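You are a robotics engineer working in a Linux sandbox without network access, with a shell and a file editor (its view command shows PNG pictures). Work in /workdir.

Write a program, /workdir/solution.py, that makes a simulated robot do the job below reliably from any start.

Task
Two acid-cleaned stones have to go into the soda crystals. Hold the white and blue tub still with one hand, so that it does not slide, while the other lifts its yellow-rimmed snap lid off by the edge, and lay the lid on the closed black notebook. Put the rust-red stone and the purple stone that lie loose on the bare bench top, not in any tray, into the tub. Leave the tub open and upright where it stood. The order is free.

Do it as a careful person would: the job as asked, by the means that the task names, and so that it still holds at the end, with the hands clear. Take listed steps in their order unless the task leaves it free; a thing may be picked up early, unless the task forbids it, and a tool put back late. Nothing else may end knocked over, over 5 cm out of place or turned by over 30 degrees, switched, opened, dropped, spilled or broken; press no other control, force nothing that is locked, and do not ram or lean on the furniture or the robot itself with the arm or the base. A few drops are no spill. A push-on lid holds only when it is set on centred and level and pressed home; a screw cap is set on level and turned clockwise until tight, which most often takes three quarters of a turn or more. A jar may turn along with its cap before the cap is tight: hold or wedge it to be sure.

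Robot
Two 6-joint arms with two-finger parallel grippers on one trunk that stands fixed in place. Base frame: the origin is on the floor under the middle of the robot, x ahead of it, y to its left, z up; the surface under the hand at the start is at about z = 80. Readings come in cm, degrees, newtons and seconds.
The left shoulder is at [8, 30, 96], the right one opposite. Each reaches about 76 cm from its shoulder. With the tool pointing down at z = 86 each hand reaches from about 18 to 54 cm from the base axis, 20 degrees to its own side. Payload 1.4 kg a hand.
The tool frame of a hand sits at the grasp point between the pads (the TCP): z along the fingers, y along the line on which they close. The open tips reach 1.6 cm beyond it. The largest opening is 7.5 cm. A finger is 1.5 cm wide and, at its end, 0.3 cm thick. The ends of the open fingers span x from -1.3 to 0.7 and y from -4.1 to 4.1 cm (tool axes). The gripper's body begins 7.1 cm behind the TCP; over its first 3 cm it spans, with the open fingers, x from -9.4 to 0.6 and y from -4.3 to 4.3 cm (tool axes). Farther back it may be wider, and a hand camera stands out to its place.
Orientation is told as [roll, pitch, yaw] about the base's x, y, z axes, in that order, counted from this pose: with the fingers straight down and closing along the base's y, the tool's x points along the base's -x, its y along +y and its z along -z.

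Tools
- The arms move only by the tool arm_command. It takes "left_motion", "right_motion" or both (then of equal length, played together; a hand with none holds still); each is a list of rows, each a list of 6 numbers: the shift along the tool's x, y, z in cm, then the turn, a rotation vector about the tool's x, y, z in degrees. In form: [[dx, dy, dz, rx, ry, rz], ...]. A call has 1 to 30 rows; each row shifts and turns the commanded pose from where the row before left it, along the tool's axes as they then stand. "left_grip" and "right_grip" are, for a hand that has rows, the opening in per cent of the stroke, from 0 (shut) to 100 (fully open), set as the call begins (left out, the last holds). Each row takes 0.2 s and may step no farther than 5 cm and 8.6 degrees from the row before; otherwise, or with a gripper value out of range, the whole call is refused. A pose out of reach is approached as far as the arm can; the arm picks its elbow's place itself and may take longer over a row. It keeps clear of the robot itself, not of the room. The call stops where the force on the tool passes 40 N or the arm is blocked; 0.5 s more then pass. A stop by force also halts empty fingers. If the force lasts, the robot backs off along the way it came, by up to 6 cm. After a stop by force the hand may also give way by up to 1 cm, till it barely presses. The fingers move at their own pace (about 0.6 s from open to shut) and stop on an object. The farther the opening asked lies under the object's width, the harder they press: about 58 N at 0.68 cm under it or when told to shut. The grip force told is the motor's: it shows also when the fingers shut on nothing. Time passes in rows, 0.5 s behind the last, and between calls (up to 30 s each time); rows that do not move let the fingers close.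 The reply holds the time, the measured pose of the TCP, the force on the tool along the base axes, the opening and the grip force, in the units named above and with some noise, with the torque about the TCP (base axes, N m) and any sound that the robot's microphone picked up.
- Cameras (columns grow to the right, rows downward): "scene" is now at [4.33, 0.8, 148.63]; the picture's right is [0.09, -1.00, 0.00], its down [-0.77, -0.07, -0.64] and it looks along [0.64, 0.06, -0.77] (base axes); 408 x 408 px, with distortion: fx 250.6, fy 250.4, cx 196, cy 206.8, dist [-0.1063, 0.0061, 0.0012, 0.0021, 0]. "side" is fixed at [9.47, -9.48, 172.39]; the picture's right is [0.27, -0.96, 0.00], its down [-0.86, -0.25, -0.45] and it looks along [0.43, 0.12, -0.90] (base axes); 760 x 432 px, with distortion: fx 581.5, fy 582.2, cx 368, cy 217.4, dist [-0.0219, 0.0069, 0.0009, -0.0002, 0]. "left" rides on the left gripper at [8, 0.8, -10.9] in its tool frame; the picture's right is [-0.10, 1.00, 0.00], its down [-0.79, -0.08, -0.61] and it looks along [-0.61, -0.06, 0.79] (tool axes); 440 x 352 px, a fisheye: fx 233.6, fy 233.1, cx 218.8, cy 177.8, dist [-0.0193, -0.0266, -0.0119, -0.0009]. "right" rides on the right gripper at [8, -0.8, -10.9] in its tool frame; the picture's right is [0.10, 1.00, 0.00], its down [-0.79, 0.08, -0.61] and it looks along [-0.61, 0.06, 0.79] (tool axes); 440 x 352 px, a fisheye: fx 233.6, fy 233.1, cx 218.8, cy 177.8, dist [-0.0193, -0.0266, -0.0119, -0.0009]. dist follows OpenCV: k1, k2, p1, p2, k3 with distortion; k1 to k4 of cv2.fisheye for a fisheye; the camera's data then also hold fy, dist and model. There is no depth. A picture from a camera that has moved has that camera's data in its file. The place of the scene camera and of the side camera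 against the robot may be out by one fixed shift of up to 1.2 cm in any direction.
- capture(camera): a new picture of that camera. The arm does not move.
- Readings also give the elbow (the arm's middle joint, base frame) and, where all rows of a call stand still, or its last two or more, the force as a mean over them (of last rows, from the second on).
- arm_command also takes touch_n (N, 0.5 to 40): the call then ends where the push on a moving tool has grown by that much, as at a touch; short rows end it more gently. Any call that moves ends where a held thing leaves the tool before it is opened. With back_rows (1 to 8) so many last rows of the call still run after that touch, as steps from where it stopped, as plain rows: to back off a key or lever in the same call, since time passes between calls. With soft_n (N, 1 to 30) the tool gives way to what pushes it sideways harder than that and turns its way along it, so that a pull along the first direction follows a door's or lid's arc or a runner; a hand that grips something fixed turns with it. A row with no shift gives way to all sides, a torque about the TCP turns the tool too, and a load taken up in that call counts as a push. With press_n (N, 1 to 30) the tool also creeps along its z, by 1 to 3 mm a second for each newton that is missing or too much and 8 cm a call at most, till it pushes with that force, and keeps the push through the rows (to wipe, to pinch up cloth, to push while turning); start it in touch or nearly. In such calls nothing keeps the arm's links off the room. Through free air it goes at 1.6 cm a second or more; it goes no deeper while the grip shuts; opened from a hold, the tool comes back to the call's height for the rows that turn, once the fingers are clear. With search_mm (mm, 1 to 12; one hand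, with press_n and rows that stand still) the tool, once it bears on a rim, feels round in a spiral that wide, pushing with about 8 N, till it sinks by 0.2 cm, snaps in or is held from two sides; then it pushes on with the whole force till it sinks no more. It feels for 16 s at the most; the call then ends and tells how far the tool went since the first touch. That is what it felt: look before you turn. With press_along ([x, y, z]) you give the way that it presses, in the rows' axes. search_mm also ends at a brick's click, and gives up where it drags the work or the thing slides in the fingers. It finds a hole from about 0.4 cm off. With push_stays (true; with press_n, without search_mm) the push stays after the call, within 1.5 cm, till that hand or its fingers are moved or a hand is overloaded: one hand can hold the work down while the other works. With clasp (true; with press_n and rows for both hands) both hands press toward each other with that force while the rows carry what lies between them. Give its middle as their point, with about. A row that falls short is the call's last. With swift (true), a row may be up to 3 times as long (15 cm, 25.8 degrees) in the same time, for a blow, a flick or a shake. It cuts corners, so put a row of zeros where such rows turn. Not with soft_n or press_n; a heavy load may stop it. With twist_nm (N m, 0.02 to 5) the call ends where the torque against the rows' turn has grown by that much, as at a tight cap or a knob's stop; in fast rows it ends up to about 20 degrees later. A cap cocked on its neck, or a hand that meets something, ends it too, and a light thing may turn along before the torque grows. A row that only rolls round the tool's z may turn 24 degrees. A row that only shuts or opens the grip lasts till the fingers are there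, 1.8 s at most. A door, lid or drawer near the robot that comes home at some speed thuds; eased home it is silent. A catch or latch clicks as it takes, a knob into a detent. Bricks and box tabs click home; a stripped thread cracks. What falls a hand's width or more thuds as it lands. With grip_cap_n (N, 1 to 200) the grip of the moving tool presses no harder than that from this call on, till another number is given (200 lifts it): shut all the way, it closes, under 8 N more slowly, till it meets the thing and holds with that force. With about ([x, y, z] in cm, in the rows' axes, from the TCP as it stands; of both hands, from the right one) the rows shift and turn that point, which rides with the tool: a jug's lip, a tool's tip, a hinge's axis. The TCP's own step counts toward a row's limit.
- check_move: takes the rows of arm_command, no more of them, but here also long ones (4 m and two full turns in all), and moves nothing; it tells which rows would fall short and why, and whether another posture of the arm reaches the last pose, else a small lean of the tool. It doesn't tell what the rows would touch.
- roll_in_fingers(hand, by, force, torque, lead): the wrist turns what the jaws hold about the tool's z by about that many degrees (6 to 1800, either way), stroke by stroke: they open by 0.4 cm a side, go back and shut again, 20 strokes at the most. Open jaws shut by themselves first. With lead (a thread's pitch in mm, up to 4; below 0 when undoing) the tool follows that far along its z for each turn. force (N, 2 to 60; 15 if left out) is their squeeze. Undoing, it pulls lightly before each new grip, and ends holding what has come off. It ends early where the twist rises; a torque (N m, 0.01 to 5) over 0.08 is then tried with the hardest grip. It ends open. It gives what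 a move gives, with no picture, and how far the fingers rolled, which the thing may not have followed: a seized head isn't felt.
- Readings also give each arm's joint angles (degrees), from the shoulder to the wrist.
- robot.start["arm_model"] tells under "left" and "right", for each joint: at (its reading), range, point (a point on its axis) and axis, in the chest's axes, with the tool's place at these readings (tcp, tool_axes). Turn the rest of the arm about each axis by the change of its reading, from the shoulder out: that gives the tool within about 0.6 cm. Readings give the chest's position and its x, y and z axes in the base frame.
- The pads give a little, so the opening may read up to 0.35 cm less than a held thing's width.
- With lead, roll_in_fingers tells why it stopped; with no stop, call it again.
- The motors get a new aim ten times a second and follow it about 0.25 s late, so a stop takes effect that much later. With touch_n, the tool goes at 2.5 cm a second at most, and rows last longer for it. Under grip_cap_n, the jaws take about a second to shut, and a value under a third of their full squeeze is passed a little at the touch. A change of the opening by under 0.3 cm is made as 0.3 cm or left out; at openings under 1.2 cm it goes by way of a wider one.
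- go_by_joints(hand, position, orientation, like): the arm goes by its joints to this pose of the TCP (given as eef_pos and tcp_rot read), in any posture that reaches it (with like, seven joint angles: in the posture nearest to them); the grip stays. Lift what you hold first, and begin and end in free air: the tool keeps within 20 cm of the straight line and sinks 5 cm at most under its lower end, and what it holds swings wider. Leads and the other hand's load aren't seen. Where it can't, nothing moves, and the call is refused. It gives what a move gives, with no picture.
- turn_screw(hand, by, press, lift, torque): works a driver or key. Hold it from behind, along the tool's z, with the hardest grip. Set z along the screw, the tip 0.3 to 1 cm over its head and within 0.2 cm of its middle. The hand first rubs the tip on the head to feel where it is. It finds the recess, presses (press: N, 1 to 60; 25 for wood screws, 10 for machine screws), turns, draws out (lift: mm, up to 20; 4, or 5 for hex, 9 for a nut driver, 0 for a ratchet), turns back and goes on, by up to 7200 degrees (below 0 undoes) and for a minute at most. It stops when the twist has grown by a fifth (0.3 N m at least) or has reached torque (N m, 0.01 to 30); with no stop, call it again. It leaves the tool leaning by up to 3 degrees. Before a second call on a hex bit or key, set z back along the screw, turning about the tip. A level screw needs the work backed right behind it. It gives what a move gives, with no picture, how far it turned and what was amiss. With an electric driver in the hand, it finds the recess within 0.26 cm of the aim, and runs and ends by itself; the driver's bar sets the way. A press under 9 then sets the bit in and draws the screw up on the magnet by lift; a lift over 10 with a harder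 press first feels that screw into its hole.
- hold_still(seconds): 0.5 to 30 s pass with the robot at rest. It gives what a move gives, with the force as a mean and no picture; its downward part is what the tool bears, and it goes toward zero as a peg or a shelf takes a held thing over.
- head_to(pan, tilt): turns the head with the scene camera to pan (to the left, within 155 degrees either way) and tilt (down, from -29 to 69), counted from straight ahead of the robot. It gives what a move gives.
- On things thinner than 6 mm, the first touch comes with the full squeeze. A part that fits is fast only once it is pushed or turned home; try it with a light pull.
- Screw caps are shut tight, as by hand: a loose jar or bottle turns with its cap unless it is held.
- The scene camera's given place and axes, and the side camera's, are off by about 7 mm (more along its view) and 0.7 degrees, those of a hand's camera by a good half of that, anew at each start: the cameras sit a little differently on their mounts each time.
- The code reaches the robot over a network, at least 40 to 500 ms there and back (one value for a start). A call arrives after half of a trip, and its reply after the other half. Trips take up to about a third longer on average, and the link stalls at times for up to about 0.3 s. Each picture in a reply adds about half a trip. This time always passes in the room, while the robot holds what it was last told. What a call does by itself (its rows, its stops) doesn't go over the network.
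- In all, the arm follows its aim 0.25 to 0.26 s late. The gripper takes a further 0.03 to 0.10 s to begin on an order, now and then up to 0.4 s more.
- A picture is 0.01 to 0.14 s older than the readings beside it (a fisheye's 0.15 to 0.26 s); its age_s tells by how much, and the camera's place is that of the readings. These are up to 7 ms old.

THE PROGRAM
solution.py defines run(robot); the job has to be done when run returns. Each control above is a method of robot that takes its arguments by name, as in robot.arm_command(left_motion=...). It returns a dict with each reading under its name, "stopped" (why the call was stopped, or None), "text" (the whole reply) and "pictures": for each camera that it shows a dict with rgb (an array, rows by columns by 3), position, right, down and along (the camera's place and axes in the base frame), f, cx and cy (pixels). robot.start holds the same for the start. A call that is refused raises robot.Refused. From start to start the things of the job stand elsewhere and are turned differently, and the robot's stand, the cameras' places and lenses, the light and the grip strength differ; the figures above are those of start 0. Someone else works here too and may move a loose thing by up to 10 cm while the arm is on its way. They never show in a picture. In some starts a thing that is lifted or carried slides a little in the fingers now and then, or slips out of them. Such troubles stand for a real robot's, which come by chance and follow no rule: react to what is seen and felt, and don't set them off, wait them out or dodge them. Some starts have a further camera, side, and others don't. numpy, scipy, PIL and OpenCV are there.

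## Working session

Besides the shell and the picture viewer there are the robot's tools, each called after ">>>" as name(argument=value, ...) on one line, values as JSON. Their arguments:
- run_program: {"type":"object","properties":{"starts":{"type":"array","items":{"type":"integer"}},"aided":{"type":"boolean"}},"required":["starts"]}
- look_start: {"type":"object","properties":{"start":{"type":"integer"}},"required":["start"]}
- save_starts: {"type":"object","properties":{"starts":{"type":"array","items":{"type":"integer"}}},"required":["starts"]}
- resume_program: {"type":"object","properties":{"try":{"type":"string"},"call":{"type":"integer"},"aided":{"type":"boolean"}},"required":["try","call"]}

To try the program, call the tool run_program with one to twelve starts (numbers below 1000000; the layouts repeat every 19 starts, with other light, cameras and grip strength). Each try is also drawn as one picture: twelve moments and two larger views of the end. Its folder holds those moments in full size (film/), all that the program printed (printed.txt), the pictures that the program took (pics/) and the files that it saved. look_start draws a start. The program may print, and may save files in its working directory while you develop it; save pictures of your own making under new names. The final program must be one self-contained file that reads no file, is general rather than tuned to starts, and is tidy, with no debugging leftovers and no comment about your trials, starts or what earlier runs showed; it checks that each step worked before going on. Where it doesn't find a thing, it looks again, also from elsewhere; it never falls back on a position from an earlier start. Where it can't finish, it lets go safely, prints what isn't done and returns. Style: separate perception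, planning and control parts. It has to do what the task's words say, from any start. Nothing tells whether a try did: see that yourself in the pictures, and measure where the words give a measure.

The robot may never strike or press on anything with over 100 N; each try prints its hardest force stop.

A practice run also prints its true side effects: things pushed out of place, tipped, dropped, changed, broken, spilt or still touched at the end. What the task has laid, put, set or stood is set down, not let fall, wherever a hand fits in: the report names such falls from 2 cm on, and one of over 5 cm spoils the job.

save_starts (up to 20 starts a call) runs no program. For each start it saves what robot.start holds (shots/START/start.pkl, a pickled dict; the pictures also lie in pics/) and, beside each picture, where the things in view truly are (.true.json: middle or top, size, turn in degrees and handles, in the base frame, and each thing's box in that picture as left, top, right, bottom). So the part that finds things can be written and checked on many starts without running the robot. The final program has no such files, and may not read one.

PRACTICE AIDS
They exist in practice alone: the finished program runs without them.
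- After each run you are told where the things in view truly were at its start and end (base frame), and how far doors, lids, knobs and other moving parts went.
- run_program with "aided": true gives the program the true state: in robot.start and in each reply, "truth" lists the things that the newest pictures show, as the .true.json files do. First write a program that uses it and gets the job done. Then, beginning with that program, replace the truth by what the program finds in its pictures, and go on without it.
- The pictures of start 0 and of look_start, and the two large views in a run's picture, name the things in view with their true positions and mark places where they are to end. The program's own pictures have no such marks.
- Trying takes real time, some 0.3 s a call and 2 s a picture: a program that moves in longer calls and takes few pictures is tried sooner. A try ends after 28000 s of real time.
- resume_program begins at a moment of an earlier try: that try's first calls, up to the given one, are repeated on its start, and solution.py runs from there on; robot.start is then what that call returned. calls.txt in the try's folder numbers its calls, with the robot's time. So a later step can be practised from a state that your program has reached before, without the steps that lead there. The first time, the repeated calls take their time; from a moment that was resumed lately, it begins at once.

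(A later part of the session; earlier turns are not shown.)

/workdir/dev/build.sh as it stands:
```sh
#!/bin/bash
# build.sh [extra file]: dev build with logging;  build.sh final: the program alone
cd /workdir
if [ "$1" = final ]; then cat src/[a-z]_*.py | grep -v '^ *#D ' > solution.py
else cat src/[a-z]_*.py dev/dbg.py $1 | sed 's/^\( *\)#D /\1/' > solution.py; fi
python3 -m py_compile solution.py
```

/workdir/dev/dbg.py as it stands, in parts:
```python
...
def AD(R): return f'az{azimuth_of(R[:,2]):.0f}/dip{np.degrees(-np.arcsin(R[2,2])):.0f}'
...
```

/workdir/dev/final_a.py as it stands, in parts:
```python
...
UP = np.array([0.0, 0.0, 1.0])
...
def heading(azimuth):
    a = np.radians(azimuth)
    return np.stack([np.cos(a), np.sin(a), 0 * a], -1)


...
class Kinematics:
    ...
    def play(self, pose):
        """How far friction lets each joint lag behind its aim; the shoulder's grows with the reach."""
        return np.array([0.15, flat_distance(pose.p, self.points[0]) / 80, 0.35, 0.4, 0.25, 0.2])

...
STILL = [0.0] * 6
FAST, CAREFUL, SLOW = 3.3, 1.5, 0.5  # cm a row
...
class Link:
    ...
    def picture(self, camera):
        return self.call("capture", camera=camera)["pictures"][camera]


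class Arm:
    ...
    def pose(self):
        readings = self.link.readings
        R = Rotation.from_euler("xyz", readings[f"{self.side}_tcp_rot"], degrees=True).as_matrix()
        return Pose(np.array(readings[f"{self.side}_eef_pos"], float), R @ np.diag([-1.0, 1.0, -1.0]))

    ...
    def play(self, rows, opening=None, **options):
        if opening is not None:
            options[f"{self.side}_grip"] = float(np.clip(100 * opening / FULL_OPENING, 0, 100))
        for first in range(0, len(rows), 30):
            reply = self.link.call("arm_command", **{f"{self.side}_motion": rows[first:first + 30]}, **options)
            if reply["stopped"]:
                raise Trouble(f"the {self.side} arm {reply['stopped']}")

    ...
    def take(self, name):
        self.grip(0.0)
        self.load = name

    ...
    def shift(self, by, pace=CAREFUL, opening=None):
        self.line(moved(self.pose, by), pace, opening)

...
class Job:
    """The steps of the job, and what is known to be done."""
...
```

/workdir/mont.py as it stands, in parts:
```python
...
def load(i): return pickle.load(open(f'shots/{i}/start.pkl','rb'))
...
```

>>> run_program(starts=[245,241,238], aided=true)

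```text
start 245: the program ran to its end; ended at 224 s after 179 calls; force stops 0; side effects: none; picture: runs/063_start245/film.png
truly, at the start (base frame, cm): soda crystals tub middle [42.3, 13.0, 85.4], turned 176.0 degrees; field-found jasper middle [46.5, -10.2, 81.4], turned -144.0 degrees; field-found fluorite middle [64.1, -12.4, 81.4], turned 164.0 degrees; notebook middle [52.0, 35.0, 80.6], turned -90.0 degrees; lid middle [42.3, 13.0, 90.6], turned 176.0 degrees; microfibre cloth middle [53.1, -55.1, 80.3], its own corners [[36.5, -38.1, 80.3], [36.3, -70.5, 80.4], [68.6, -71.3, 80.3], [68.8, -39.0, 80.5]], 100% lying open; green stilbite note middle [71.2, 28.4, 80.8], its own corners [[69.0, 31.4, 80.8], [68.9, 25.6, 80.8], [74.1, 26.7, 80.8], [73.8, 30.5, 80.8]], 100% lying open; peach stilbite on basalt middle [71.8, 28.2, 82.0], turned -90.0 degrees; red agate geode middle [71.5, 35.5, 81.9], turned -90.0 degrees; nail brush middle [71.0, -41.0, 81.7], turned -80.0 degrees; green bismuth note middle [72.4, 22.0, 80.8], its own corners [[70.1, 24.3, 80.9], [69.6, 20.1, 80.8], [74.8, 19.3, 80.8], [74.6, 24.8, 80.8]], 100% lying open; narrow geode half middle [72.6, 38.2, 81.7], turned -90.0 degrees; bismuth crystal middle [72.2, 20.6, 81.6], turned -90.0 degrees; dark blue dyed geode half middle [71.1, 44.9, 81.7], turned -90.0 degrees; big amethyst cluster middle [71.2, 12.7, 82.9], turned -90.0 degrees; pink geodes note middle [72.5, 45.3, 80.8], its own corners [[69.6, 47.6, 80.8], [70.4, 42.7, 80.8], [74.7, 42.7, 80.8], [75.5, 47.6, 80.8]], 100% lying open
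truly, at the end (base frame, cm): soda crystals tub middle [42.6, 12.7, 85.4], turned 175.0 degrees; field-found jasper middle [43.7, 12.1, 82.9], turned -135.0 degrees; field-found fluorite middle [42.0, 15.6, 82.8], turned -163.0 degrees; lid middle [51.9, 34.4, 81.8], turned -166.0 degrees; notebook middle [51.9, 35.1, 80.6], turned -90.0 degrees; red agate geode middle [71.5, 35.5, 81.9], turned -90.0 degrees; microfibre cloth middle [53.1, -55.1, 80.3], its own corners [[36.5, -38.1, 80.3], [36.3, -70.5, 80.4], [68.6, -71.3, 80.3], [68.8, -39.0, 80.5]], 100% lying open; dark blue dyed geode half middle [71.1, 44.9, 81.7], turned -90.0 degrees; narrow geode half middle [72.6, 38.2, 81.7], turned -90.0 degrees; peach stilbite on basalt middle [71.8, 28.2, 82.0], turned -90.0 degrees; green stilbite note middle [71.2, 28.4, 80.8], its own corners [[69.0, 31.4, 80.8], [68.9, 25.6, 80.8], [74.1, 26.7, 80.8], [73.8, 30.5, 80.8]], 100% lying open; nail brush middle [71.0, -41.0, 81.7], turned -80.0 degrees; pink geodes note middle [72.5, 45.3, 80.8], its own corners [[69.6, 47.6, 80.8], [70.4, 42.7, 80.8], [74.7, 42.7, 80.8], [75.5, 47.6, 80.8]], 100% lying open; teal dyed geode half middle [73.7, 47.2, 81.7], turned -90.0 degrees; small grey geode half middle [75.4, 41.9, 81.6], turned -90.0 degrees; wide pink geode half middle [77.2, 38.1, 82.2], turned -90.0 degrees
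Done.

start 241: the program ran to its end; ended at 245 s after 185 calls; force stops 0; side effects: none; picture: runs/063_start241/film.png
truly, at the start (base frame, cm): soda crystals tub middle [46.9, -0.1, 85.4], turned -171.0 degrees; field-found jasper middle [58.6, -0.6, 81.4], turned 86.0 degrees; field-found fluorite middle [67.3, -2.0, 81.4], turned -122.0 degrees; notebook middle [52.0, 35.0, 80.6], turned -90.0 degrees; microfibre cloth middle [53.1, -55.1, 80.3], its own corners [[36.5, -38.1, 80.3], [36.3, -70.5, 80.4], [68.6, -71.3, 80.3], [68.8, -39.0, 80.5]], 100% lying open; lid middle [46.9, -0.1, 90.6], turned -171.0 degrees; green stilbite note middle [71.2, 28.4, 80.8], its own corners [[69.0, 31.4, 80.8], [68.9, 25.6, 80.8], [74.1, 26.7, 80.8], [73.8, 30.5, 80.8]], 100% lying open; peach stilbite on basalt middle [71.8, 28.2, 82.0], turned -90.0 degrees; red agate geode middle [71.5, 35.5, 81.9], turned -90.0 degrees; small bismuth bar middle [70.3, 19.9, 81.2], turned -90.0 degrees; nail brush middle [71.0, -41.0, 81.7], turned -80.0 degrees; green bismuth note middle [72.4, 22.0, 80.8], its own corners [[70.1, 24.3, 80.9], [69.6, 20.1, 80.8], [74.8, 19.3, 80.8], [74.6, 24.8, 80.8]], 100% lying open; narrow geode half middle [72.6, 38.2, 81.7], turned -90.0 degrees; bismuth crystal middle [72.2, 20.6, 81.6], turned -90.0 degrees; dark blue dyed geode half middle [71.1, 44.9, 81.7], turned -90.0 degrees; big amethyst cluster middle [71.2, 12.7, 82.9], turned -90.0 degrees
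truly, at the end (base frame, cm): soda crystals tub middle [46.1, -1.0, 85.4], turned -173.0 degrees; field-found jasper middle [43.8, -0.9, 83.3], turned 117.0 degrees; field-found fluorite middle [47.1, -0.7, 82.7], turned -105.0 degrees; lid middle [51.3, 34.2, 81.8], turned -149.0 degrees; notebook middle [51.9, 35.1, 80.6], turned -90.0 degrees; microfibre cloth middle [53.1, -55.1, 80.3], its own corners [[36.5, -38.1, 80.3], [36.3, -70.5, 80.4], [68.6, -71.3, 80.3], [68.8, -39.0, 80.5]], 100% lying open; nail brush middle [71.0, -41.0, 81.7], turned -80.0 degrees; red agate geode middle [71.5, 35.5, 81.9], turned -90.0 degrees; dark blue dyed geode half middle [71.1, 44.9, 81.7], turned -90.0 degrees; narrow geode half middle [72.6, 38.2, 81.7], turned -90.0 degrees; peach stilbite on basalt middle [71.8, 28.2, 82.0], turned -90.0 degrees; green stilbite note middle [71.2, 28.4, 80.8], its own corners [[69.0, 31.4, 80.8], [68.9, 25.6, 80.8], [74.1, 26.7, 80.8], [73.8, 30.5, 80.8]], 100% lying open; pink geodes note middle [72.5, 45.3, 80.8], its own corners [[69.6, 47.6, 80.8], [70.4, 42.7, 80.8], [74.7, 42.7, 80.8], [75.5, 47.6, 80.8]], 100% lying open; teal dyed geode half middle [73.7, 47.2, 81.7], turned -90.0 degrees; small bismuth bar middle [70.3, 19.9, 81.2], turned -90.0 degrees; small grey geode half middle [75.4, 41.9, 81.6], turned -90.0 degrees
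Done.

start 238: the program ran to its end; ended at 338 s after 262 calls; force stops 0; side effects: none; picture: runs/063_start238/film.png
truly, at the start (base frame, cm): soda crystals tub middle [50.5, 13.0, 85.4], turned 133.0 degrees; field-found jasper middle [55.6, -19.7, 81.4], turned -109.0 degrees; field-found fluorite middle [54.9, -7.2, 81.4], turned 121.0 degrees; notebook middle [52.0, 30.0, 80.6], turned -90.0 degrees; lid middle [50.5, 13.0, 90.6], turned 133.0 degrees; red agate geode middle [71.5, 30.5, 81.9], turned -90.0 degrees; green stilbite note middle [71.2, 23.4, 80.8], its own corners [[69.0, 26.4, 80.8], [68.9, 20.6, 80.8], [74.1, 21.7, 80.8], [73.8, 25.5, 80.8]], 100% lying open; dark blue dyed geode half middle [71.1, 39.9, 81.7], turned -90.0 degrees; peach stilbite on basalt middle [71.8, 23.2, 82.0], turned -90.0 degrees; narrow geode half middle [72.6, 33.2, 81.7], turned -90.0 degrees; microfibre cloth middle [53.1, -60.1, 80.3], its own corners [[36.5, -43.1, 80.3], [36.3, -75.5, 80.4], [68.6, -76.3, 80.3], [68.8, -44.0, 80.5]], 100% lying open; steel pin magnet middle [74.0, -24.0, 81.3], turned -90.0 degrees; pink geodes note middle [72.5, 40.3, 80.8], its own corners [[69.6, 42.6, 80.8], [70.4, 37.7, 80.8], [74.7, 37.7, 80.8], [75.5, 42.6, 80.8]], 100% lying open; nail brush middle [71.0, -46.0, 81.7], turned -80.0 degrees; green bismuth note middle [72.4, 17.0, 80.8], its own corners [[70.1, 19.3, 80.9], [69.6, 15.1, 80.8], [74.8, 14.3, 80.8], [74.6, 19.8, 80.8]], 100% lying open; bismuth crystal middle [72.2, 15.6, 81.6], turned -90.0 degrees
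truly, at the end (base frame, cm): soda crystals tub middle [49.9, 12.9, 85.4], turned 132.0 degrees; field-found jasper middle [46.6, 13.0, 83.2], turned -95.0 degrees; field-found fluorite middle [50.0, 13.0, 82.6], turned 135.0 degrees; lid middle [51.4, 29.4, 81.8], turned 164.0 degrees; notebook middle [51.9, 30.1, 80.6], turned -90.0 degrees; nail brush middle [71.0, -46.0, 81.7], turned -80.0 degrees; microfibre cloth middle [53.1, -60.1, 80.3], its own corners [[36.5, -43.1, 80.3], [36.3, -75.5, 80.4], [68.6, -76.3, 80.3], [68.8, -44.0, 80.5]], 100% lying open; dark blue dyed geode half middle [71.1, 39.9, 81.7], turned -90.0 degrees; red agate geode middle [71.5, 30.5, 81.9], turned -90.0 degrees; narrow geode half middle [72.6, 33.2, 81.7], turned -90.0 degrees; round desert rose middle [70.5, 51.0, 82.7], turned -90.0 degrees; steel pin magnet middle [74.0, -24.0, 81.3], turned -90.0 degrees
Done.
```

```bash
cd /workdir; cp dev/final_a.py solution.py; for s in 245 241 238; do echo == $s; awk '/\] pick /{f=1} f' runs/063_start$s/dbg.txt | grep -E "pick|touch|at stone|held|HELD|TROUBLE|opened|release|out|handover|T\[" | cut -c1-200; done
```

```text
== 245
[22] pick rust-red stone left az-45/dip60 7.50 4.50 direct 
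[24] touch 80.33 [0.75 0.66 0.44 0.2 0.08 0.05] [ 1. -1. 6.] 
[25] at stone [-0.1 -0.06 0.11] 
[26] held 4.42 4.42 | J[45.3 -9.9 83.3]/3
[27] release 7.00 [ 0.56 -0.27 7.6 ] az-26/dip66 
[28] HELD [0.04 0.01 0.53] 
[29] opened 0.99 | T[42.6 12.7 85.4]/0 J[43.5 12.2 83.2]/3
[30] out 
[31] pick purple stone right az17/dip52 7.50 4.00 direct 
[33] touch 79.38 [0.22 0.72 0.65 0.5 0.67 0.24 0.05 0.05] [0. 1. 6.] 
[34] at stone [ 0.14 -0.07 0.08] 
[35] held 3.38 3.38 | F[63.3 -13.1 83.1]/3
[36] release 7.00 [0.74 0.85 7.52] az49/dip56 
[38] HELD [0.63 0.11 0.28] 
[39] opened 0.99 | J[43.7 12.2 83.0]/8 F[42.0 15.6 82.9]/119
[40] out 
== 241
[24] pick purple stone right az25/dip37 7.50 -6.47 direct 
[26] touch 79.78 [0.8 0.19 0.65 0.77 0.42 0.02 0.04] [-2. 0. 5.] 
[27] at stone [-0.09 -0.22 0.14] 
[28] held 3.81 3.81 | F[66.8 -2.2 83.0]/2
[29] release 6.50 [0.07 0.05 7.13] az36/dip72 
[30] HELD [-0.56 -0. 1.27] 
[31] opened 1.00 | T[46.9 -0.4 85.4]/0 F[47.5 -0.1 83.1]/13
[32] out 
[34] pick rust-red stone left az-79/dip46 6.50 -5.77 direct 
[36] touch 79.72 [0.57 0.56 1.19 0.24 0.41 0.01 0.04] [3. 1. 6.] | T[46.1 -0.9 85.4]/0 F[46.9 -0.5 82.9]/14
[37] at stone [ 0.01 -0.03 0.09] | T[46.0 -0.9 85.4]/0 F[46.8 -0.5 82.9]/14
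[38] held 3.14 3.14 | J[57.5 -0.5 83.5]/1
[39] release 6.00 [ 0.07 -0.05 6.63] az-38/dip72 
[40] HELD [ 0.05 -0.07 0.56] 
[41] opened 0.99 | T[46.1 -1.1 85.4]/0 J[43.9 -0.8 83.5]/60 F[47.0 -0.7 82.8]/11
[42] left open 0.97 foot [45.92 -0.64 79.68] tilt [ 1.96 -0.42] tcp [-0.19 0.05 14.43] | T[46.1 -1.0 85.4]/0 J[43.9 -0.8 83.4]/60
[42] out 
== 238
[34] pick purple stone left az-37/dip52 7.50 4.00 direct 
[36] touch 79.08 [0.29 0.67 0.51 0.73 0.62 0.46 0.18 0.02] [ 0. -1. 8.] 
[37] at stone [ 0.12 -0.06 0.14] 
[38] held 3.84 3.84 | F[54.7 -6.6 82.9]/3
[39] release 6.70 [-0.1 0.04 7.33] az-20/dip72 
[40] HELD [-0.31 -0.17 0.75] 
[41] opened 1.01 | F[49.7 13.1 83.0]/8
[42] out 
[43] pick rust-red stone right az11/dip68 7.50 5.00 relay 
[43] handover [44. -6. 81.4] az32/dip68 
[45] touch 79.94 [0.51 0.65 0.56 0.57 0.19 0.05] [2. 0. 7.] 
[46] at stone [ 0.18 -0.01 0.09] 
[47] held 4.44 4.44 | J[55.1 -19.8 83.6]/2
[47] touch 79.94 [0.44 0.57 0.59 0.65 0.39 0.02 0.03] [ 0. 1. 10.] | J[43.9 -5.2 81.4]/0 F[49.8 13.0 82.8]/8
[48] pick rust-red stone left az-43/dip68 7.50 5.00 direct 
[50] touch 79.62 [0.42 0.62 0.62 0.62 0.53 0.03 0.04] [ 1. -2. 8.] 
[51] at stone [ 0.1 -0.17 0. ] 
[52] held 3.56 3.56 | J[43.1 -4.6 83.5]/2 F[49.9 13.0 82.7]/8
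[53] release 6.20 [ 0.08 -0.03 6.83] az-20/dip72 
[56] HELD [0.16 0.14 0.61] 
[57] opened 0.99 | T[49.9 12.9 85.4]/0 J[46.5 13.0 83.3]/49
[58] out 
```

```bash
cd /workdir; cat dev/t60.py; grep -l "left the tool\|has lost" runs/*/printed.txt | while read f; do echo $f $(grep -h "left the tool\|has lost" $f | cut -c18-80 | tr '\n' ';'); done | tail -40
```

```text
import glob,re,numpy as np
rows=[]
for f in sorted(glob.glob('/workdir/runs/*/dbg.txt')):
    src=open(f.replace('dbg.txt','solution.py')).read()
    if '0.9 * np.clip(BENCH + 0.2 - bench, -0.5, 1.2)' not in src: continue
    cur=None
    for l in open(f):
        if '] pick ' in l: cur=dict(run=f.split('/')[-2],arm='left' if ' left ' in l else 'right'); rows.append(cur)
        if cur is None: continue
        m=re.search(r'regrasp az(-?\d+)/dip(\d+)',l)
        if m: cur['dip']=int(m[2])
        m=re.search(r'\] touch ([\d.]+)',l)
        if m and 'touch' not in cur: cur['touch']=float(m[1])
        m=re.match(r'\[(\d+)\] at stone',l)
        if m: cur['at']=int(m[1])
        m=re.search(r'\] held ([\d.]+) ([\d.]+)',l)
        if m: cur['w']=(float(m[1]),float(m[2]))
        m=re.search(r'HELD \[([^]]*)\]',l)
        if m: cur['H']=np.array(m[1].split(),float)
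rows=[r for r in rows if 'w' in r]
if __name__=='__main__':
    t=np.array([r['touch'] for r in rows]); print(len(rows),'picks; touch pct',np.percentile(t,[0,5,25,50,75,95,100]))
    print('failed:',[(r['run'],r['dip'],r['touch'],r['w']) for r in rows if r['w'][1]<1.8])
    for lo,hi in ((77,79),(79,79.6),(79.6,80.2),(80.2,80.8),(80.8,81.3),(81.3,84)):
        for dl,dh in ((30,47),(47,61),(61,90)):
            s=[r for r in rows if lo<=r['touch']<hi and dl<r['dip']<=dh and 'H' in r and np.linalg.norm(r['H'])<4]
            if s:
                a=np.array([(-r['H'][0]-0.1)*np.sin(np.radians(r['dip']))+(r['H'][2]-0.7)*np.cos(np.radians(r['dip'])) for r in s])
                print(lo,hi,'dip',dl,dh,len(s),'ahead %.2f sd %.2f'%(a.mean(),a.std()))
runs/015_start0/printed.txt ow 1 (right hand): the held thing left the tool; the commanded ;[42.12, 20.49, 86.53] [-69.6, 4.7, 16.8] F[0.4, 4.0, -1.61] w0.;
runs/023_start0/printed.txt ow 6 (left hand): the held thing left the tool; the commanded p;.6, 17.54, 96.84] [-85.3, 7.0, 8.9] F[-2.11, 5.65, 1.71] w0.0 g;
runs/033_start0/printed.txt arm stopped in row 11 (left hand): the held thing left the too; arm stopped in row 11 (left hand): the held thing left the too;
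runs/035_start4/printed.txt the right hand has lost the purple stone.;
runs/038_start7/printed.txt the left hand has lost the lid.; the left hand has lost the lid.; the left hand has lost the lid.; the left hand has lost the lid.; the left hand has lost the lid.; the left hand has lost the lid.; the left hand has lost the lid.; the left hand has lost the lid.;
runs/043_start2/printed.txt the left hand has lost the purple stone.; the right hand has lost the purple stone.;
runs/047_start1/printed.txt the left hand has lost the purple stone.; the left hand has lost the purple stone.;
runs/047_start13/printed.txt the left hand has lost the purple stone.; the right hand has lost the rust-red stone.; the left hand has lost the rust-red stone.; the left hand has lost the rust-red stone.;
runs/047_start16/printed.txt the right hand has lost the rust-red stone.;
runs/047_start2/printed.txt the left hand has lost the purple stone.; the right hand has lost the purple stone.;
runs/047_start4/printed.txt the right arm stopped in row 3 (right hand): the held thing le; the right hand has lost the purple stone.; the right hand has lost the purple stone.;
runs/047_start8/printed.txt the right arm stopped in row 11 (right hand): the held thing l; the right hand has lost the purple stone.;
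runs/048_start119/printed.txt the right hand has lost the purple stone.;
runs/048_start129/printed.txt the left hand has lost the purple stone.;
runs/049_start142/printed.txt the left arm stopped in row 6 (left hand): the held thing left; the left hand has lost the lid.;
runs/050_start206/printed.txt the right arm stopped in row 11 (right hand): the held thing l;
runs/050_start209/printed.txt the left arm stopped in row 8 (left hand): the held thing left; the right hand has lost the rust-red stone.; the right arm stopped in row 3 (right hand): the held thing le;
runs/058_start234/printed.txt the left hand has lost the rust-red stone.; the left hand has lost the rust-red stone.;
runs/061_start206/printed.txt the left arm stopped in row 22 (left hand): the held thing lef; the right hand has lost the purple stone.; the right hand has lost the purple stone.;
runs/061_start234/printed.txt the left hand has lost the rust-red stone.; the left hand has lost the rust-red stone.;
runs/062_start238/printed.txt the right hand has lost the rust-red stone.;
runs/062_start245/printed.txt the right arm stopped in row 5 (right hand): the held thing le;
```

```bash
cd /workdir; cat > dev/x5.py <<'E'

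def run(robot):
    job=Job(robot); arm=job.right
    r=robot.start
    print('open',arm.opening,r['right_grip_force'],arm.pose.p,AD(arm.pose.R))
    for k in range(2):
        job.link.picture('right'); job.link.picture('scene')
        t=TRUTH.get('field-found fluorite'); print(arm.opening,t and (t['centre'],t.get('tilt'),(np.array(t['centre'])-arm.pose.p)@arm.pose.R))
        arm.play([STILL]*5)
E
dev/build.sh dev/x5.py
```

```text
(no output)
```

>>> resume_program(try="062_start245", call=148, aided=true)

```text
start 245: the program ran to its end; ended at 194 s after 6 calls; force stops 0; side effects: field fluorite is still touched; picture: runs/064_start245/film.png
truly, at the start (base frame, cm): soda crystals tub middle [42.3, 13.0, 85.4], turned 176.0 degrees; field-found jasper middle [46.5, -10.2, 81.4], turned -144.0 degrees; field-found fluorite middle [64.1, -12.4, 81.4], turned 164.0 degrees; notebook middle [52.0, 35.0, 80.6], turned -90.0 degrees; lid middle [42.3, 13.0, 90.6], turned 176.0 degrees; microfibre cloth middle [53.1, -55.1, 80.3], its own corners [[36.5, -38.1, 80.3], [36.3, -70.5, 80.4], [68.6, -71.3, 80.3], [68.8, -39.0, 80.5]], 100% lying open; green stilbite note middle [71.2, 28.4, 80.8], its own corners [[69.0, 31.4, 80.8], [68.9, 25.6, 80.8], [74.1, 26.7, 80.8], [73.8, 30.5, 80.8]], 100% lying open; peach stilbite on basalt middle [71.8, 28.2, 82.0], turned -90.0 degrees; red agate geode middle [71.5, 35.5, 81.9], turned -90.0 degrees; nail brush middle [71.0, -41.0, 81.7], turned -80.0 degrees; green bismuth note middle [72.4, 22.0, 80.8], its own corners [[70.1, 24.3, 80.9], [69.6, 20.1, 80.8], [74.8, 19.3, 80.8], [74.6, 24.8, 80.8]], 100% lying open; narrow geode half middle [72.6, 38.2, 81.7], turned -90.0 degrees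; bismuth crystal middle [72.2, 20.6, 81.6], turned -90.0 degrees; dark blue dyed geode half middle [71.1, 44.9, 81.7], turned -90.0 degrees; big amethyst cluster middle [71.2, 12.7, 82.9], turned -90.0 degrees; pink geodes note middle [72.5, 45.3, 80.8], its own corners [[69.6, 47.6, 80.8], [70.4, 42.7, 80.8], [74.7, 42.7, 80.8], [75.5, 47.6, 80.8]], 100% lying open
truly, at the end (base frame, cm): soda crystals tub middle [42.6, 12.7, 85.4], turned 173.0 degrees; field-found jasper middle [43.3, 12.3, 83.0], turned -131.0 degrees; field-found fluorite middle [55.9, -15.0, 95.5], turned -176.0 degrees; steel pin magnet middle [74.0, -19.0, 81.3], turned -90.0 degrees; porcelain streak plate middle [74.0, -7.0, 80.3], turned -90.0 degrees; lid middle [52.0, 34.4, 81.8], turned -165.0 degrees; nail brush middle [71.0, -41.0, 81.7], turned -80.0 degrees; notebook middle [52.0, 35.0, 80.6], turned -90.0 degrees; big amethyst cluster middle [71.2, 12.7, 82.9], turned -90.0 degrees; pale amethyst middle [75.9, 10.9, 82.9], turned -90.0 degrees; small dark amethyst middle [78.3, 10.1, 81.8], turned -90.0 degrees; field-found quartz middle [89.6, -10.4, 81.8], turned -90.0 degrees; long dark amethyst middle [75.5, 15.9, 82.4], turned -90.0 degrees; white plastic tray middle [93.0, -15.0, 81.2], turned -90.0 degrees; grey and purple jasper middle [81.9, 12.2, 82.2], turned -90.0 degrees; red agate geode middle [71.5, 35.5, 81.9], turned -90.0 degrees
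open 3.27 53.0 [ 56.81 -14.71  95.43] az17/dip53
3.27 ([55.9, -15.0, 95.5], 4, array([ 0.72, -0.01, -0.63]))
3.27 ([55.9, -15.0, 95.5], 4, array([ 0.68, -0.11, -0.58]))
```

```bash
cd /workdir; cp dev/final_a.py solution.py; python3 - <<'E'
import pickle,numpy as np
from PIL import Image
ims=[]
for f in ['runs/064_start245/cap000.pkl','runs/063_start245/cap035.pkl','runs/063_start241/cap028.pkl','runs/063_start238/cap038.pkl']:
    d=pickle.load(open(f,'rb')); ims.append(np.asarray(d['pic']['rgb']))
im=np.vstack([np.hstack(ims[:2]),np.hstack(ims[2:])])
Image.fromarray(im).resize((1320,1056),Image.LANCZOS).save('/tmp/held.png')
E
```

```text
(no output)
```

View /tmp/held.png

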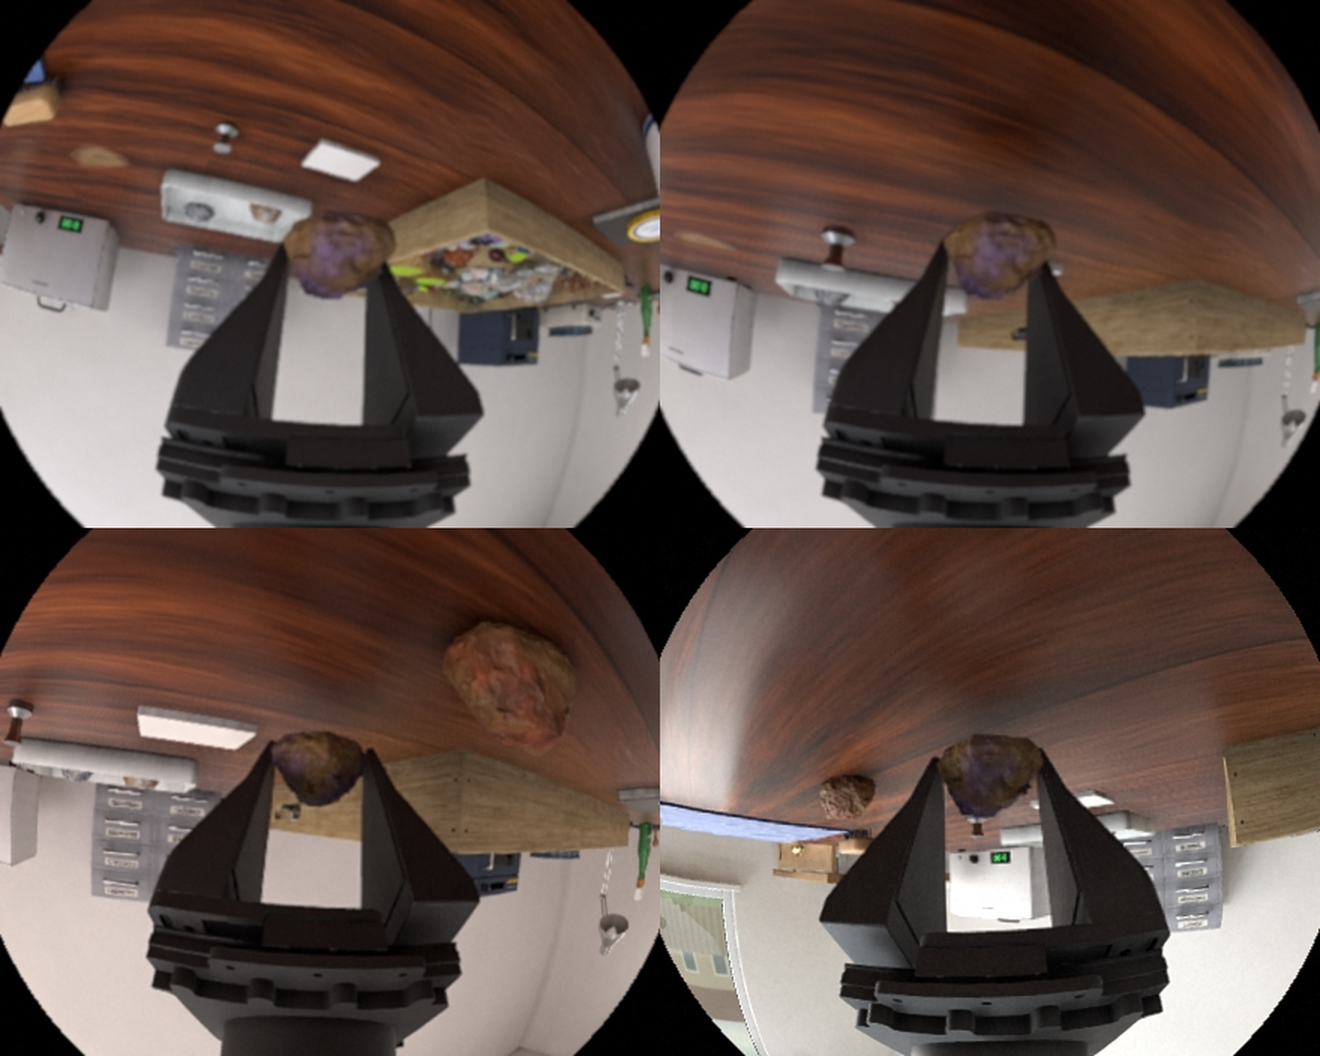

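```bash
cd /workdir; cat > dev/x5.py <<'E'

def run(robot):
    job=Job(robot); arm=job.right
    def say(tag):
        job.link.picture('right')
        t=TRUTH.get('field-found fluorite'); print(tag,job.link.readings['t'],arm.opening,job.link.readings['right_grip_force'],arm.pose.p,t and (t['centre'],t.get('tilt'),t.get('turn')))
    say('begin')
    arm.take('purple stone'); say('take')
    try:
        arm.shift(3*UP,SLOW); say('lift')
        for k in range(8):
            arm.shift((-1)**k*8*heading(120),2.2); say(k)
    except Trouble as t: print(t); job.link.picture('scene'); say('end')
E
dev/build.sh dev/x5.py
```

```text
(no output)
```

>>> resume_program(try="062_start245", call=144, aided=true)

```text
start 245: the program ran to its end; ended at 193 s after 12 calls; force stops 0; side effects: none; picture: runs/065_start245/film.png
truly, at the start (base frame, cm): soda crystals tub middle [42.3, 13.0, 85.4], turned 176.0 degrees; field-found jasper middle [46.5, -10.2, 81.4], turned -144.0 degrees; field-found fluorite middle [64.1, -12.4, 81.4], turned 164.0 degrees; notebook middle [52.0, 35.0, 80.6], turned -90.0 degrees; lid middle [42.3, 13.0, 90.6], turned 176.0 degrees; microfibre cloth middle [53.1, -55.1, 80.3], its own corners [[36.5, -38.1, 80.3], [36.3, -70.5, 80.4], [68.6, -71.3, 80.3], [68.8, -39.0, 80.5]], 100% lying open; green stilbite note middle [71.2, 28.4, 80.8], its own corners [[69.0, 31.4, 80.8], [68.9, 25.6, 80.8], [74.1, 26.7, 80.8], [73.8, 30.5, 80.8]], 100% lying open; peach stilbite on basalt middle [71.8, 28.2, 82.0], turned -90.0 degrees; red agate geode middle [71.5, 35.5, 81.9], turned -90.0 degrees; nail brush middle [71.0, -41.0, 81.7], turned -80.0 degrees; green bismuth note middle [72.4, 22.0, 80.8], its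 own corners [[70.1, 24.3, 80.9], [69.6, 20.1, 80.8], [74.8, 19.3, 80.8], [74.6, 24.8, 80.8]], 100% lying open; narrow geode half middle [72.6, 38.2, 81.7], turned -90.0 degrees; bismuth crystal middle [72.2, 20.6, 81.6], turned -90.0 degrees; dark blue dyed geode half middle [71.1, 44.9, 81.7], turned -90.0 degrees; big amethyst cluster middle [71.2, 12.7, 82.9], turned -90.0 degrees; pink geodes note middle [72.5, 45.3, 80.8], its own corners [[69.6, 47.6, 80.8], [70.4, 42.7, 80.8], [74.7, 42.7, 80.8], [75.5, 47.6, 80.8]], 100% lying open
truly, at the end (base frame, cm): soda crystals tub middle [42.6, 12.7, 85.4], turned 173.0 degrees; field-found jasper middle [43.3, 12.3, 83.0], turned -131.0 degrees; field-found fluorite middle [58.5, -7.4, 81.4], turned -145.0 degrees; porcelain streak plate middle [74.0, -7.0, 80.3], turned -90.0 degrees; steel pin magnet middle [74.0, -19.0, 81.3], turned -90.0 degrees; big amethyst cluster middle [71.2, 12.7, 82.9], turned -90.0 degrees; pale amethyst middle [75.9, 10.9, 82.9], turned -90.0 degrees; small dark amethyst middle [78.3, 10.1, 81.8], turned -90.0 degrees; long dark amethyst middle [75.5, 15.9, 82.4], turned -90.0 degrees; grey and purple jasper middle [81.9, 12.2, 82.2], turned -90.0 degrees; bismuth crystal middle [72.2, 20.6, 81.6], turned -90.0 degrees; field-found quartz middle [89.6, -10.4, 81.8], turned -90.0 degrees; green bismuth note middle [72.4, 22.0, 80.8], its own corners [[70.1, 24.3, 80.9], [69.6, 20.1, 80.8], [74.8, 19.3, 80.8], [74.6, 24.8, 80.8]], 100% lying open; pink jasper note middle [85.4, 12.2, 80.8], its own corners [[83.0, 14.9, 80.8], [84.0, 8.6, 80.8], [87.9, 10.2, 80.8], [88.5, 13.8, 80.8]], 100% lying open; alabaster slab middle [75.9, 22.0, 81.4], turned -90.0 degrees; lid middle [52.0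, 34.4, 81.8], turned -165.0 degrees
begin 183.5 7.48 0.0 [ 64.53 -12.46  81.2 ] ([64.1, -12.4, 81.4], 0, None)
take 185.5 3.38 58.5 [ 64.55 -11.99  81.29] ([63.9, -12.5, 81.5], 2, None)
lift 187.6 3.38 58.3 [ 63.71 -12.38  82.21] ([62.9, -12.8, 82.2], 4, None)
0 189.0 3.3 54.7 [59.92 -5.37 82.29] ([59.1, -5.7, 82.1], 5, None)
1 190.5 3.3 54.6 [ 63.66 -12.31  82.31] ([62.8, -12.6, 82.4], 6, None)
the right arm stopped in row 4 (right hand): the held thing left the tool; the commanded pose is now the measured one
end 192.4 0.0 45.8 [60.08 -5.43 82.6 ] ([58.5, -7.4, 81.4], 0, None)
```

```bash
cd /workdir; sed -i "s/    say('begin')/    say('begin'); arm.settle(moved(arm.pose,-0.9*heading(17))); say('moved')/" dev/x5.py; dev/build.sh dev/x5.py
```

```text
(no output)
```

>>> resume_program(try="062_start245", call=144, aided=true)

```text
start 245: the program ran to its end; ended at 202 s after 24 calls; force stops 0; side effects: field fluorite is still touched; picture: runs/066_start245/film.png
truly, at the start (base frame, cm): soda crystals tub middle [42.3, 13.0, 85.4], turned 176.0 degrees; field-found jasper middle [46.5, -10.2, 81.4], turned -144.0 degrees; field-found fluorite middle [64.1, -12.4, 81.4], turned 164.0 degrees; notebook middle [52.0, 35.0, 80.6], turned -90.0 degrees; lid middle [42.3, 13.0, 90.6], turned 176.0 degrees; microfibre cloth middle [53.1, -55.1, 80.3], its own corners [[36.5, -38.1, 80.3], [36.3, -70.5, 80.4], [68.6, -71.3, 80.3], [68.8, -39.0, 80.5]], 100% lying open; green stilbite note middle [71.2, 28.4, 80.8], its own corners [[69.0, 31.4, 80.8], [68.9, 25.6, 80.8], [74.1, 26.7, 80.8], [73.8, 30.5, 80.8]], 100% lying open; peach stilbite on basalt middle [71.8, 28.2, 82.0], turned -90.0 degrees; red agate geode middle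 [71.5, 35.5, 81.9], turned -90.0 degrees; nail brush middle [71.0, -41.0, 81.7], turned -80.0 degrees; green bismuth note middle [72.4, 22.0, 80.8], its own corners [[70.1, 24.3, 80.9], [69.6, 20.1, 80.8], [74.8, 19.3, 80.8], [74.6, 24.8, 80.8]], 100% lying open; narrow geode half middle [72.6, 38.2, 81.7], turned -90.0 degrees; bismuth crystal middle [72.2, 20.6, 81.6], turned -90.0 degrees; dark blue dyed geode half middle [71.1, 44.9, 81.7], turned -90.0 degrees; big amethyst cluster middle [71.2, 12.7, 82.9], turned -90.0 degrees; pink geodes note middle [72.5, 45.3, 80.8], its own corners [[69.6, 47.6, 80.8], [70.4, 42.7, 80.8], [74.7, 42.7, 80.8], [75.5, 47.6, 80.8]], 100% lying open
truly, at the end (base frame, cm): soda crystals tub middle [42.6, 12.7, 85.4], turned 173.0 degrees; field-found fluorite middle [62.6, -13.1, 82.4], turned 164.0 degrees; steel pin magnet middle [74.0, -19.0, 81.3], turned -90.0 degrees; porcelain streak plate middle [74.0, -7.0, 80.3], turned -90.0 degrees; big amethyst cluster middle [71.2, 12.7, 82.9], turned -90.0 degrees; pale amethyst middle [75.9, 10.9, 82.9], turned -90.0 degrees; field-found quartz middle [89.6, -10.4, 81.8], turned -90.0 degrees; small dark amethyst middle [78.3, 10.1, 81.8], turned -90.0 degrees; nail brush middle [71.0, -41.0, 81.7], turned -80.0 degrees; white plastic tray middle [93.0, -15.0, 81.2], turned -90.0 degrees; lid middle [52.0, 34.4, 81.8], turned -165.0 degrees; long dark amethyst middle [75.5, 15.9, 82.4], turned -90.0 degrees; grey and purple jasper middle [81.9, 12.2, 82.2], turned -90.0 degrees; notebook middle [52.0, 35.0, 80.6], turned -90.0 degrees; pink jasper note middle [85.4, 12.2, 80.8], its own corners [[83.0, 14.9, 80.8], [84.0, 8.6, 80.8], [87.9, 10.2, 80.8], [88.5, 13.8, 80.8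]], 100% lying open; field-found agate middle [96.4, -19.4, 81.8], turned -90.0 degrees
begin 183.5 7.48 0.0 [ 64.53 -12.46  81.2 ] ([64.1, -12.4, 81.4], 0, None)
moved 185.5 7.5 0.0 [ 63.83 -12.66  81.17] ([64.1, -12.4, 81.4], 0, None)
take 187.5 4.12 60.0 [ 63.39 -12.27  81.12] ([63.9, -12.3, 81.4], 0, None)
lift 189.6 4.09 58.1 [ 62.14 -12.78  82.1 ] ([62.5, -12.8, 82.2], 4, None)
0 191.1 4.09 58.5 [58.32 -5.93 82.22] ([58.8, -6.1, 82.2], 4, None)
1 192.6 4.09 58.5 [ 62.16 -12.9   82.52] ([62.6, -13.0, 82.7], 3, None)
2 194.0 4.09 58.5 [58.22 -5.95 82.43] ([58.7, -6.0, 82.4], 4, None)
3 195.4 4.09 58.6 [ 62.08 -12.91  82.41] ([62.5, -13.0, 82.6], 4, None)
4 196.9 4.09 58.1 [58.16 -6.07 82.48] ([58.6, -6.1, 82.4], 4, None)
5 198.6 4.09 58.6 [ 62.13 -12.87  82.33] ([62.6, -12.9, 82.5], 4, None)
6 200.1 4.09 58.3 [58.34 -5.92 82.43] ([58.8, -6.0, 82.4], 4, None)
7 201.5 4.09 58.0 [ 62.14 -12.97  82.31] ([62.6, -13.1, 82.4], 4, None)
```

```bash
cd /workdir; cp dev/final_a.py solution.py; python3 dev/t60.py; cat src/c_bench.py | sed -n 95,281p
```

```text
88 picks; touch pct [79.08   79.3505 79.7125 79.96   80.37   81.4345 81.98  ]
failed: [('050_start209', 46, 81.22, (0.0, 0.0))]
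79 79.6 dip 47 61 2 ahead -0.32 sd 0.52
79.6 80.2 dip 30 47 7 ahead -0.08 sd 0.43
79.6 80.2 dip 47 61 1 ahead 0.36 sd 0.00
79.6 80.2 dip 61 90 8 ahead 0.13 sd 0.53
80.2 80.8 dip 30 47 1 ahead 0.30 sd 0.00
80.2 80.8 dip 47 61 4 ahead -0.02 sd 0.25
80.2 80.8 dip 61 90 2 ahead -0.41 sd 0.05
80.8 81.3 dip 47 61 1 ahead 0.52 sd 0.00
81.3 84 dip 30 47 2 ahead 0.50 sd 1.01
        """At each cell, the share of wood in what is seen round a stone that lay there."""
        return self.mean_within(self.wood, 5.5, 3.0) / np.maximum(self.mean_within(self.valid, 5.5, 3.0), 0.3)

    def change_along_grain(self, usable):
        """How sharply the colour changes along the rows, against what is usual; grain and sheen hardly do."""
        blur = 0.25 / self.cell
        slope = ndimage.gaussian_filter(np.log(self.rgb + 4), (blur, blur, 0), order=(0, 1, 0))
        size = np.linalg.norm(slope, axis=-1)
        scatter = np.cov(slope[usable & (size <= np.percentile(size[usable], 85))].T) + 1e-9 * np.eye(3)
        change = np.sqrt(ndimage.gaussian_filter(np.einsum("ijk,kl,ijl->ij", slope, np.linalg.inv(scatter), slope), 1.2 * blur))
        return change / (np.median(change[usable]) + 1e-9)


def work_area(view, height, hidden=None):
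    return TopView(view, height, (55, 10), (28, 50), 0.25, hidden)


def find_level_lid(view, height):
    """The middle of the lid, lying level and either way up with its top at height; None if it isn't seen so."""
    top = work_area(view, BENCH + height)
    yellow = (top.blue < -0.45) & (top.green > -0.35) & (top.light > top.wood_light + 0.3)
    pale = (top.light > top.wood_light + 0.6) & (abs(top.blue) < 0.25)
    middle, score = top.peak(top.mean_within(yellow, 5.8, 5.1) * top.mean_within(pale | yellow, 3.5))
    #D LAST['low' if height<5 else 'high']=score
    return middle if score > 0.35 else None


def find_notebook(view, hidden):
    """The frame of the black notebook, roughly, which may be partly hidden; None if it isn't seen."""
    top = work_area(view, BENCH + NOTEBOOK_TOP, hidden)
    black = np.where(top.valid, (top.green > -0.2) & (abs(top.blue) < 0.17) & (top.light < top.wood_light + 0.75), 0.45)
    best, reach = (None, 0.44), int(16 / top.cell)
    offsets = np.stack(np.meshgrid(*[np.arange(-reach, reach + 1) * top.cell] * 2, indexing="ij"), -1)
    for yaw in range(0, 180, 6):
        beyond = (abs(offsets @ heading(np.array([yaw, yaw + 90]))[:, :2].T) - NOTEBOOK_HALF).max(-1)
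        cover, margin = beyond < 0, (beyond > 0) & (beyond < 2)
        kernel = (cover / cover.sum() - margin / margin.sum()).astype(np.float32)
        place, score = top.peak(cv2.filter2D(black.astype(np.float32), -1, kernel, borderType=cv2.BORDER_CONSTANT))
        best = max(best, (upright(place, yaw), score), key=lambda item: item[1])
    #D LAST['nb']=best[1]
    return best[0]


Sighting = namedtuple("Sighting", "kind place score")
DIM = "dim thing"


def stone_kind(top, place):
    """Which of the two stones lies at place; DIM if the thing is too dark to tell, None if it is neither.

    Hues are taken against the wood's round it, which neither shade nor sheen changes."""
    distance = top.distance(place)
    core, ring = top.valid & (distance < 1.8), top.wood & (distance > 3) & (distance < 6)
    if not (core.any() and ring.any()):
        return None
    rgb = cv2.GaussianBlur(top.rgb, (0, 0), 0.3 / top.cell)
    wood, grey = np.median(rgb[ring], 0), rgb.mean(-1) + 4
    red = unit(wood - wood.mean())
    yellow, saturation = rgb @ unit(np.cross([1, 1, 1], red)) / grey, rgb @ red / grey
    low, middle, high = np.percentile(yellow[core], (15, 50, 85))
    saturation = np.median(saturation[core]) / np.median(saturation[ring])
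    brightness = np.percentile(grey[core], 95) / wood.mean()
    #D LAST.setdefault('kinds',[]).append((place,np.array([low,middle,high,np.percentile(yellow[ring], 90),saturation,brightness])))
    if not 1.15 < brightness < 2.7:
        return DIM if brightness < 2 else None
    if low < (-0.055 if saturation > 0.12 else -0.1) and high > -0.17 and saturation < 0.62:
        return "purple stone"
    if middle > 0.012 and high > max(0.025, np.percentile(yellow[ring], 90)) and 0.55 < saturation < 1.6:
        return "rust-red stone"
    return None


def stony_cells(top):
    """How surely each cell lies between two sharp ends a stone's width apart, clear of larger or paler things."""
    labels, _ = ndimage.label(top.mean_within(top.foreign, 0.5) > 0.85)
    large = np.bincount(labels.ravel())[labels] * top.cell ** 2 > 22
    other = (labels > 0) & (large | (top.light > top.wood_light + 1.0))
    usable = (top.mean_within(~top.valid, 1.0) < 0.01) & (top.mean_within(other, 1.6) < 0.01)
    if usable.sum() < 200:
        return np.zeros(usable.shape)
    ends = np.clip(top.change_along_grain(usable) - 2.1, 0, 1) * usable
    between = ndimage.grey_closing(ends, (1, int(3.4 / top.cell) | 1)) * usable
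    return ndimage.grey_erosion(between, (1, int(0.8 / top.cell) | 1))


def find_stones(top):
    """Things of a stone's size that lie on the bare bench, the clearest first."""
    stony = stony_cells(top)
    score = top.mean_within(stony, 1.5) - 1.5 * top.mean_within(stony, 4.4, 3.4)
    score *= np.clip((top.bare_round() - 0.45) / 0.25, 0, 1)
    #D LAST.update(top=top,stony=stony,usable=top.valid,score=score.copy())
    patches, _ = ndimage.label(ndimage.binary_opening(stony > 0.5, iterations=int(0.5 / top.cell)))
    sightings = []
    for _ in range(8):
        place, value = top.peak(score)
        if value < 0.55:
            break
        score[top.distance(place) < 3.8] = 0
        votes = np.bincount(patches[top.distance(place) < 1.5], minlength=2)
        patch = stony * (patches == 1 + votes[1:].argmax())
        if patch[top.distance(place) < 3.2].sum() * top.cell ** 2 < 6:
            continue
        for _ in range(3):
            weight = patch * (top.distance(place) < 3.3)
            place = np.tensordot(weight, top.points, 2) / weight.sum()
        place = place + 0.35 * unit((place - top.eye) * [1, 1, 0])  # the patch takes in the shadow at the stone's foot
        sightings.append(Sighting(stone_kind(top, place), place, value))
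    return sightings


def roughness(rgb):
    """How much the colour varies in the direction in which it varies least; grain, edges and shadows hardly count."""
    logs = np.log(rgb + np.median(rgb) + 1)
    slopes = np.stack([ndimage.gaussian_filter(logs, (1.1, 1.1, 0), order=order) for order in ((1, 0, 0), (0, 1, 0))], -2)
    slopes -= ndimage.gaussian_filter(slopes, (2.5, 2.5, 0, 0))
    size = np.linalg.norm(slopes, axis=-1)
    scatter = np.cov(slopes[size <= np.percentile(size, 60)].T)
    slopes = slopes @ np.linalg.cholesky(np.linalg.inv(scatter + (0.1 * np.trace(scatter) + 1e-12) * np.eye(3)))
    spread = ndimage.gaussian_filter(slopes @ slopes.swapaxes(-1, -2), (2, 2, 0, 0))
    return np.sqrt(np.linalg.eigvalsh(spread)[..., 0] + 1e-9)


def stone_middle(view, hidden, place):
    """The middle of the rough patch that a stone near place shows from close by; None if there is no such patch."""
    along = unit(place - view.p)
    across = unit(np.cross(along, UP))
    grid = np.stack(np.meshgrid(*[np.linspace(-5.5, 5.5, 111)] * 2, indexing="ij"), -1)
    points, near = place + grid @ [np.cross(across, along), across], np.linalg.norm(grid, axis=-1) < 2.6
    pixels = view.project(points)
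    rgb = sample(cv2.GaussianBlur(view.rgb, (0, 0), 0.5), pixels)
    valid = view.sees(pixels) & (sample(hidden.astype(np.float32), pixels) < 0.1)
    wood = valid & (rgb[..., 1] < 0.78 * rgb[..., 0])
    if wood.sum() < 500:
        return None
    pale = ndimage.binary_opening(rgb.min(-1) > 2.3 * np.median(rgb[wood].mean(-1)), iterations=2)
    known = ~ndimage.binary_dilation(pale | ~valid, iterations=3)
    blurred = ndimage.gaussian_filter(np.dstack([rgb * known[..., None], known]), (4, 4, 0))
    rough = roughness(np.where(known[..., None], rgb, blurred[..., :3] / (blurred[..., 3:] + 1e-6)))
    rough = (rough / np.median(rough[wood]) - 1) * known
    level = ndimage.median_filter(rough[::3, ::3], 7)[near[::3, ::3]].max()
    #D LAST['level']=level
    if level < 0.5:
        return None
    votes = np.where(known, np.clip(rough / level, 0, 1) - 0.5, -0.15).astype(np.float32)
    offsets, scores = grid[28:-28, 28:-28], []
    for tall, wide, skew in product((1.5, 1.8, 2.1), (1.7, 2.0, 2.3), (-0.7, 0, 0.7)):
        ellipse = (offsets @ np.linalg.inv([[tall ** 2, skew], [skew, wide ** 2]]) * offsets).sum(-1) < 1
        scores.append(cv2.filter2D(votes, -1, ellipse.astype(np.float32))[near])
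    return at_height(view.p, points[near][np.max(scores, 0).argmax()], place[2])


def area_round(view, hidden, place, reach):
    """The bench round place, on a grid in which a stone at place looks round."""
    middle = np.r_[place[:2], BENCH + STONE_HEIGHT / 2]
    lean = (middle - view.p)[:2] / (view.p - middle)[2] * STONE_HEIGHT / 2 / STONE_R
    stretch = np.linalg.cholesky(np.eye(2) + np.outer(lean, lean))
    return TopView(view, middle[2], middle, (reach + 7, reach + 10), 0.15, hidden, stretch)


def stones_round(view, hidden, place, reach):
    return [stone for stone in find_stones(area_round(view, hidden, place, reach)) if flat_distance(stone.place, place) < reach]


def stones_close_by(view, hidden, place, reach):
    """The stones within reach of place in a close picture, each at the middle of its outline."""
    top = area_round(view, hidden, place, reach)
    bare, stones = top.bare_round(), []
    for guess in [stone.place for stone in find_stones(top)] + [place]:
        middle = stone_middle(view, hidden, guess)
        if middle is not None and flat_distance(middle, place) < reach and bare.flat[top.distance(middle).argmin()] > 0.56:
            stones.append(Sighting(stone_kind(top, middle), middle, 1.0))
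    return stones


def bench_front(top):
    """The x of the bench's near edge."""
    return top.points[np.argmax(top.wood.sum(1) > 0.5 * top.valid.sum(1)), 0, 0]


def find_clutter(top):
    """Upright cylinders (x, y, radius, height) round all that stands on the bench; what is large is taken as tall."""
    foreign = top.foreign & (top.points[..., 0] > bench_front(top) + 1.5)
    solid = ndimage.binary_opening(top.mean_within(foreign, 0.8) > 0.5, iterations=2)
    labels, _ = ndimage.label(solid)
    height = np.where(np.bincount(labels.ravel())[labels] * top.cell ** 2 > 120, 8.5, 3.0)
    cylinders = np.dstack([top.points[..., :2], np.full(solid.shape, 0.5), height])
    return cylinders[::4, ::4][solid[::4, ::4]]
```

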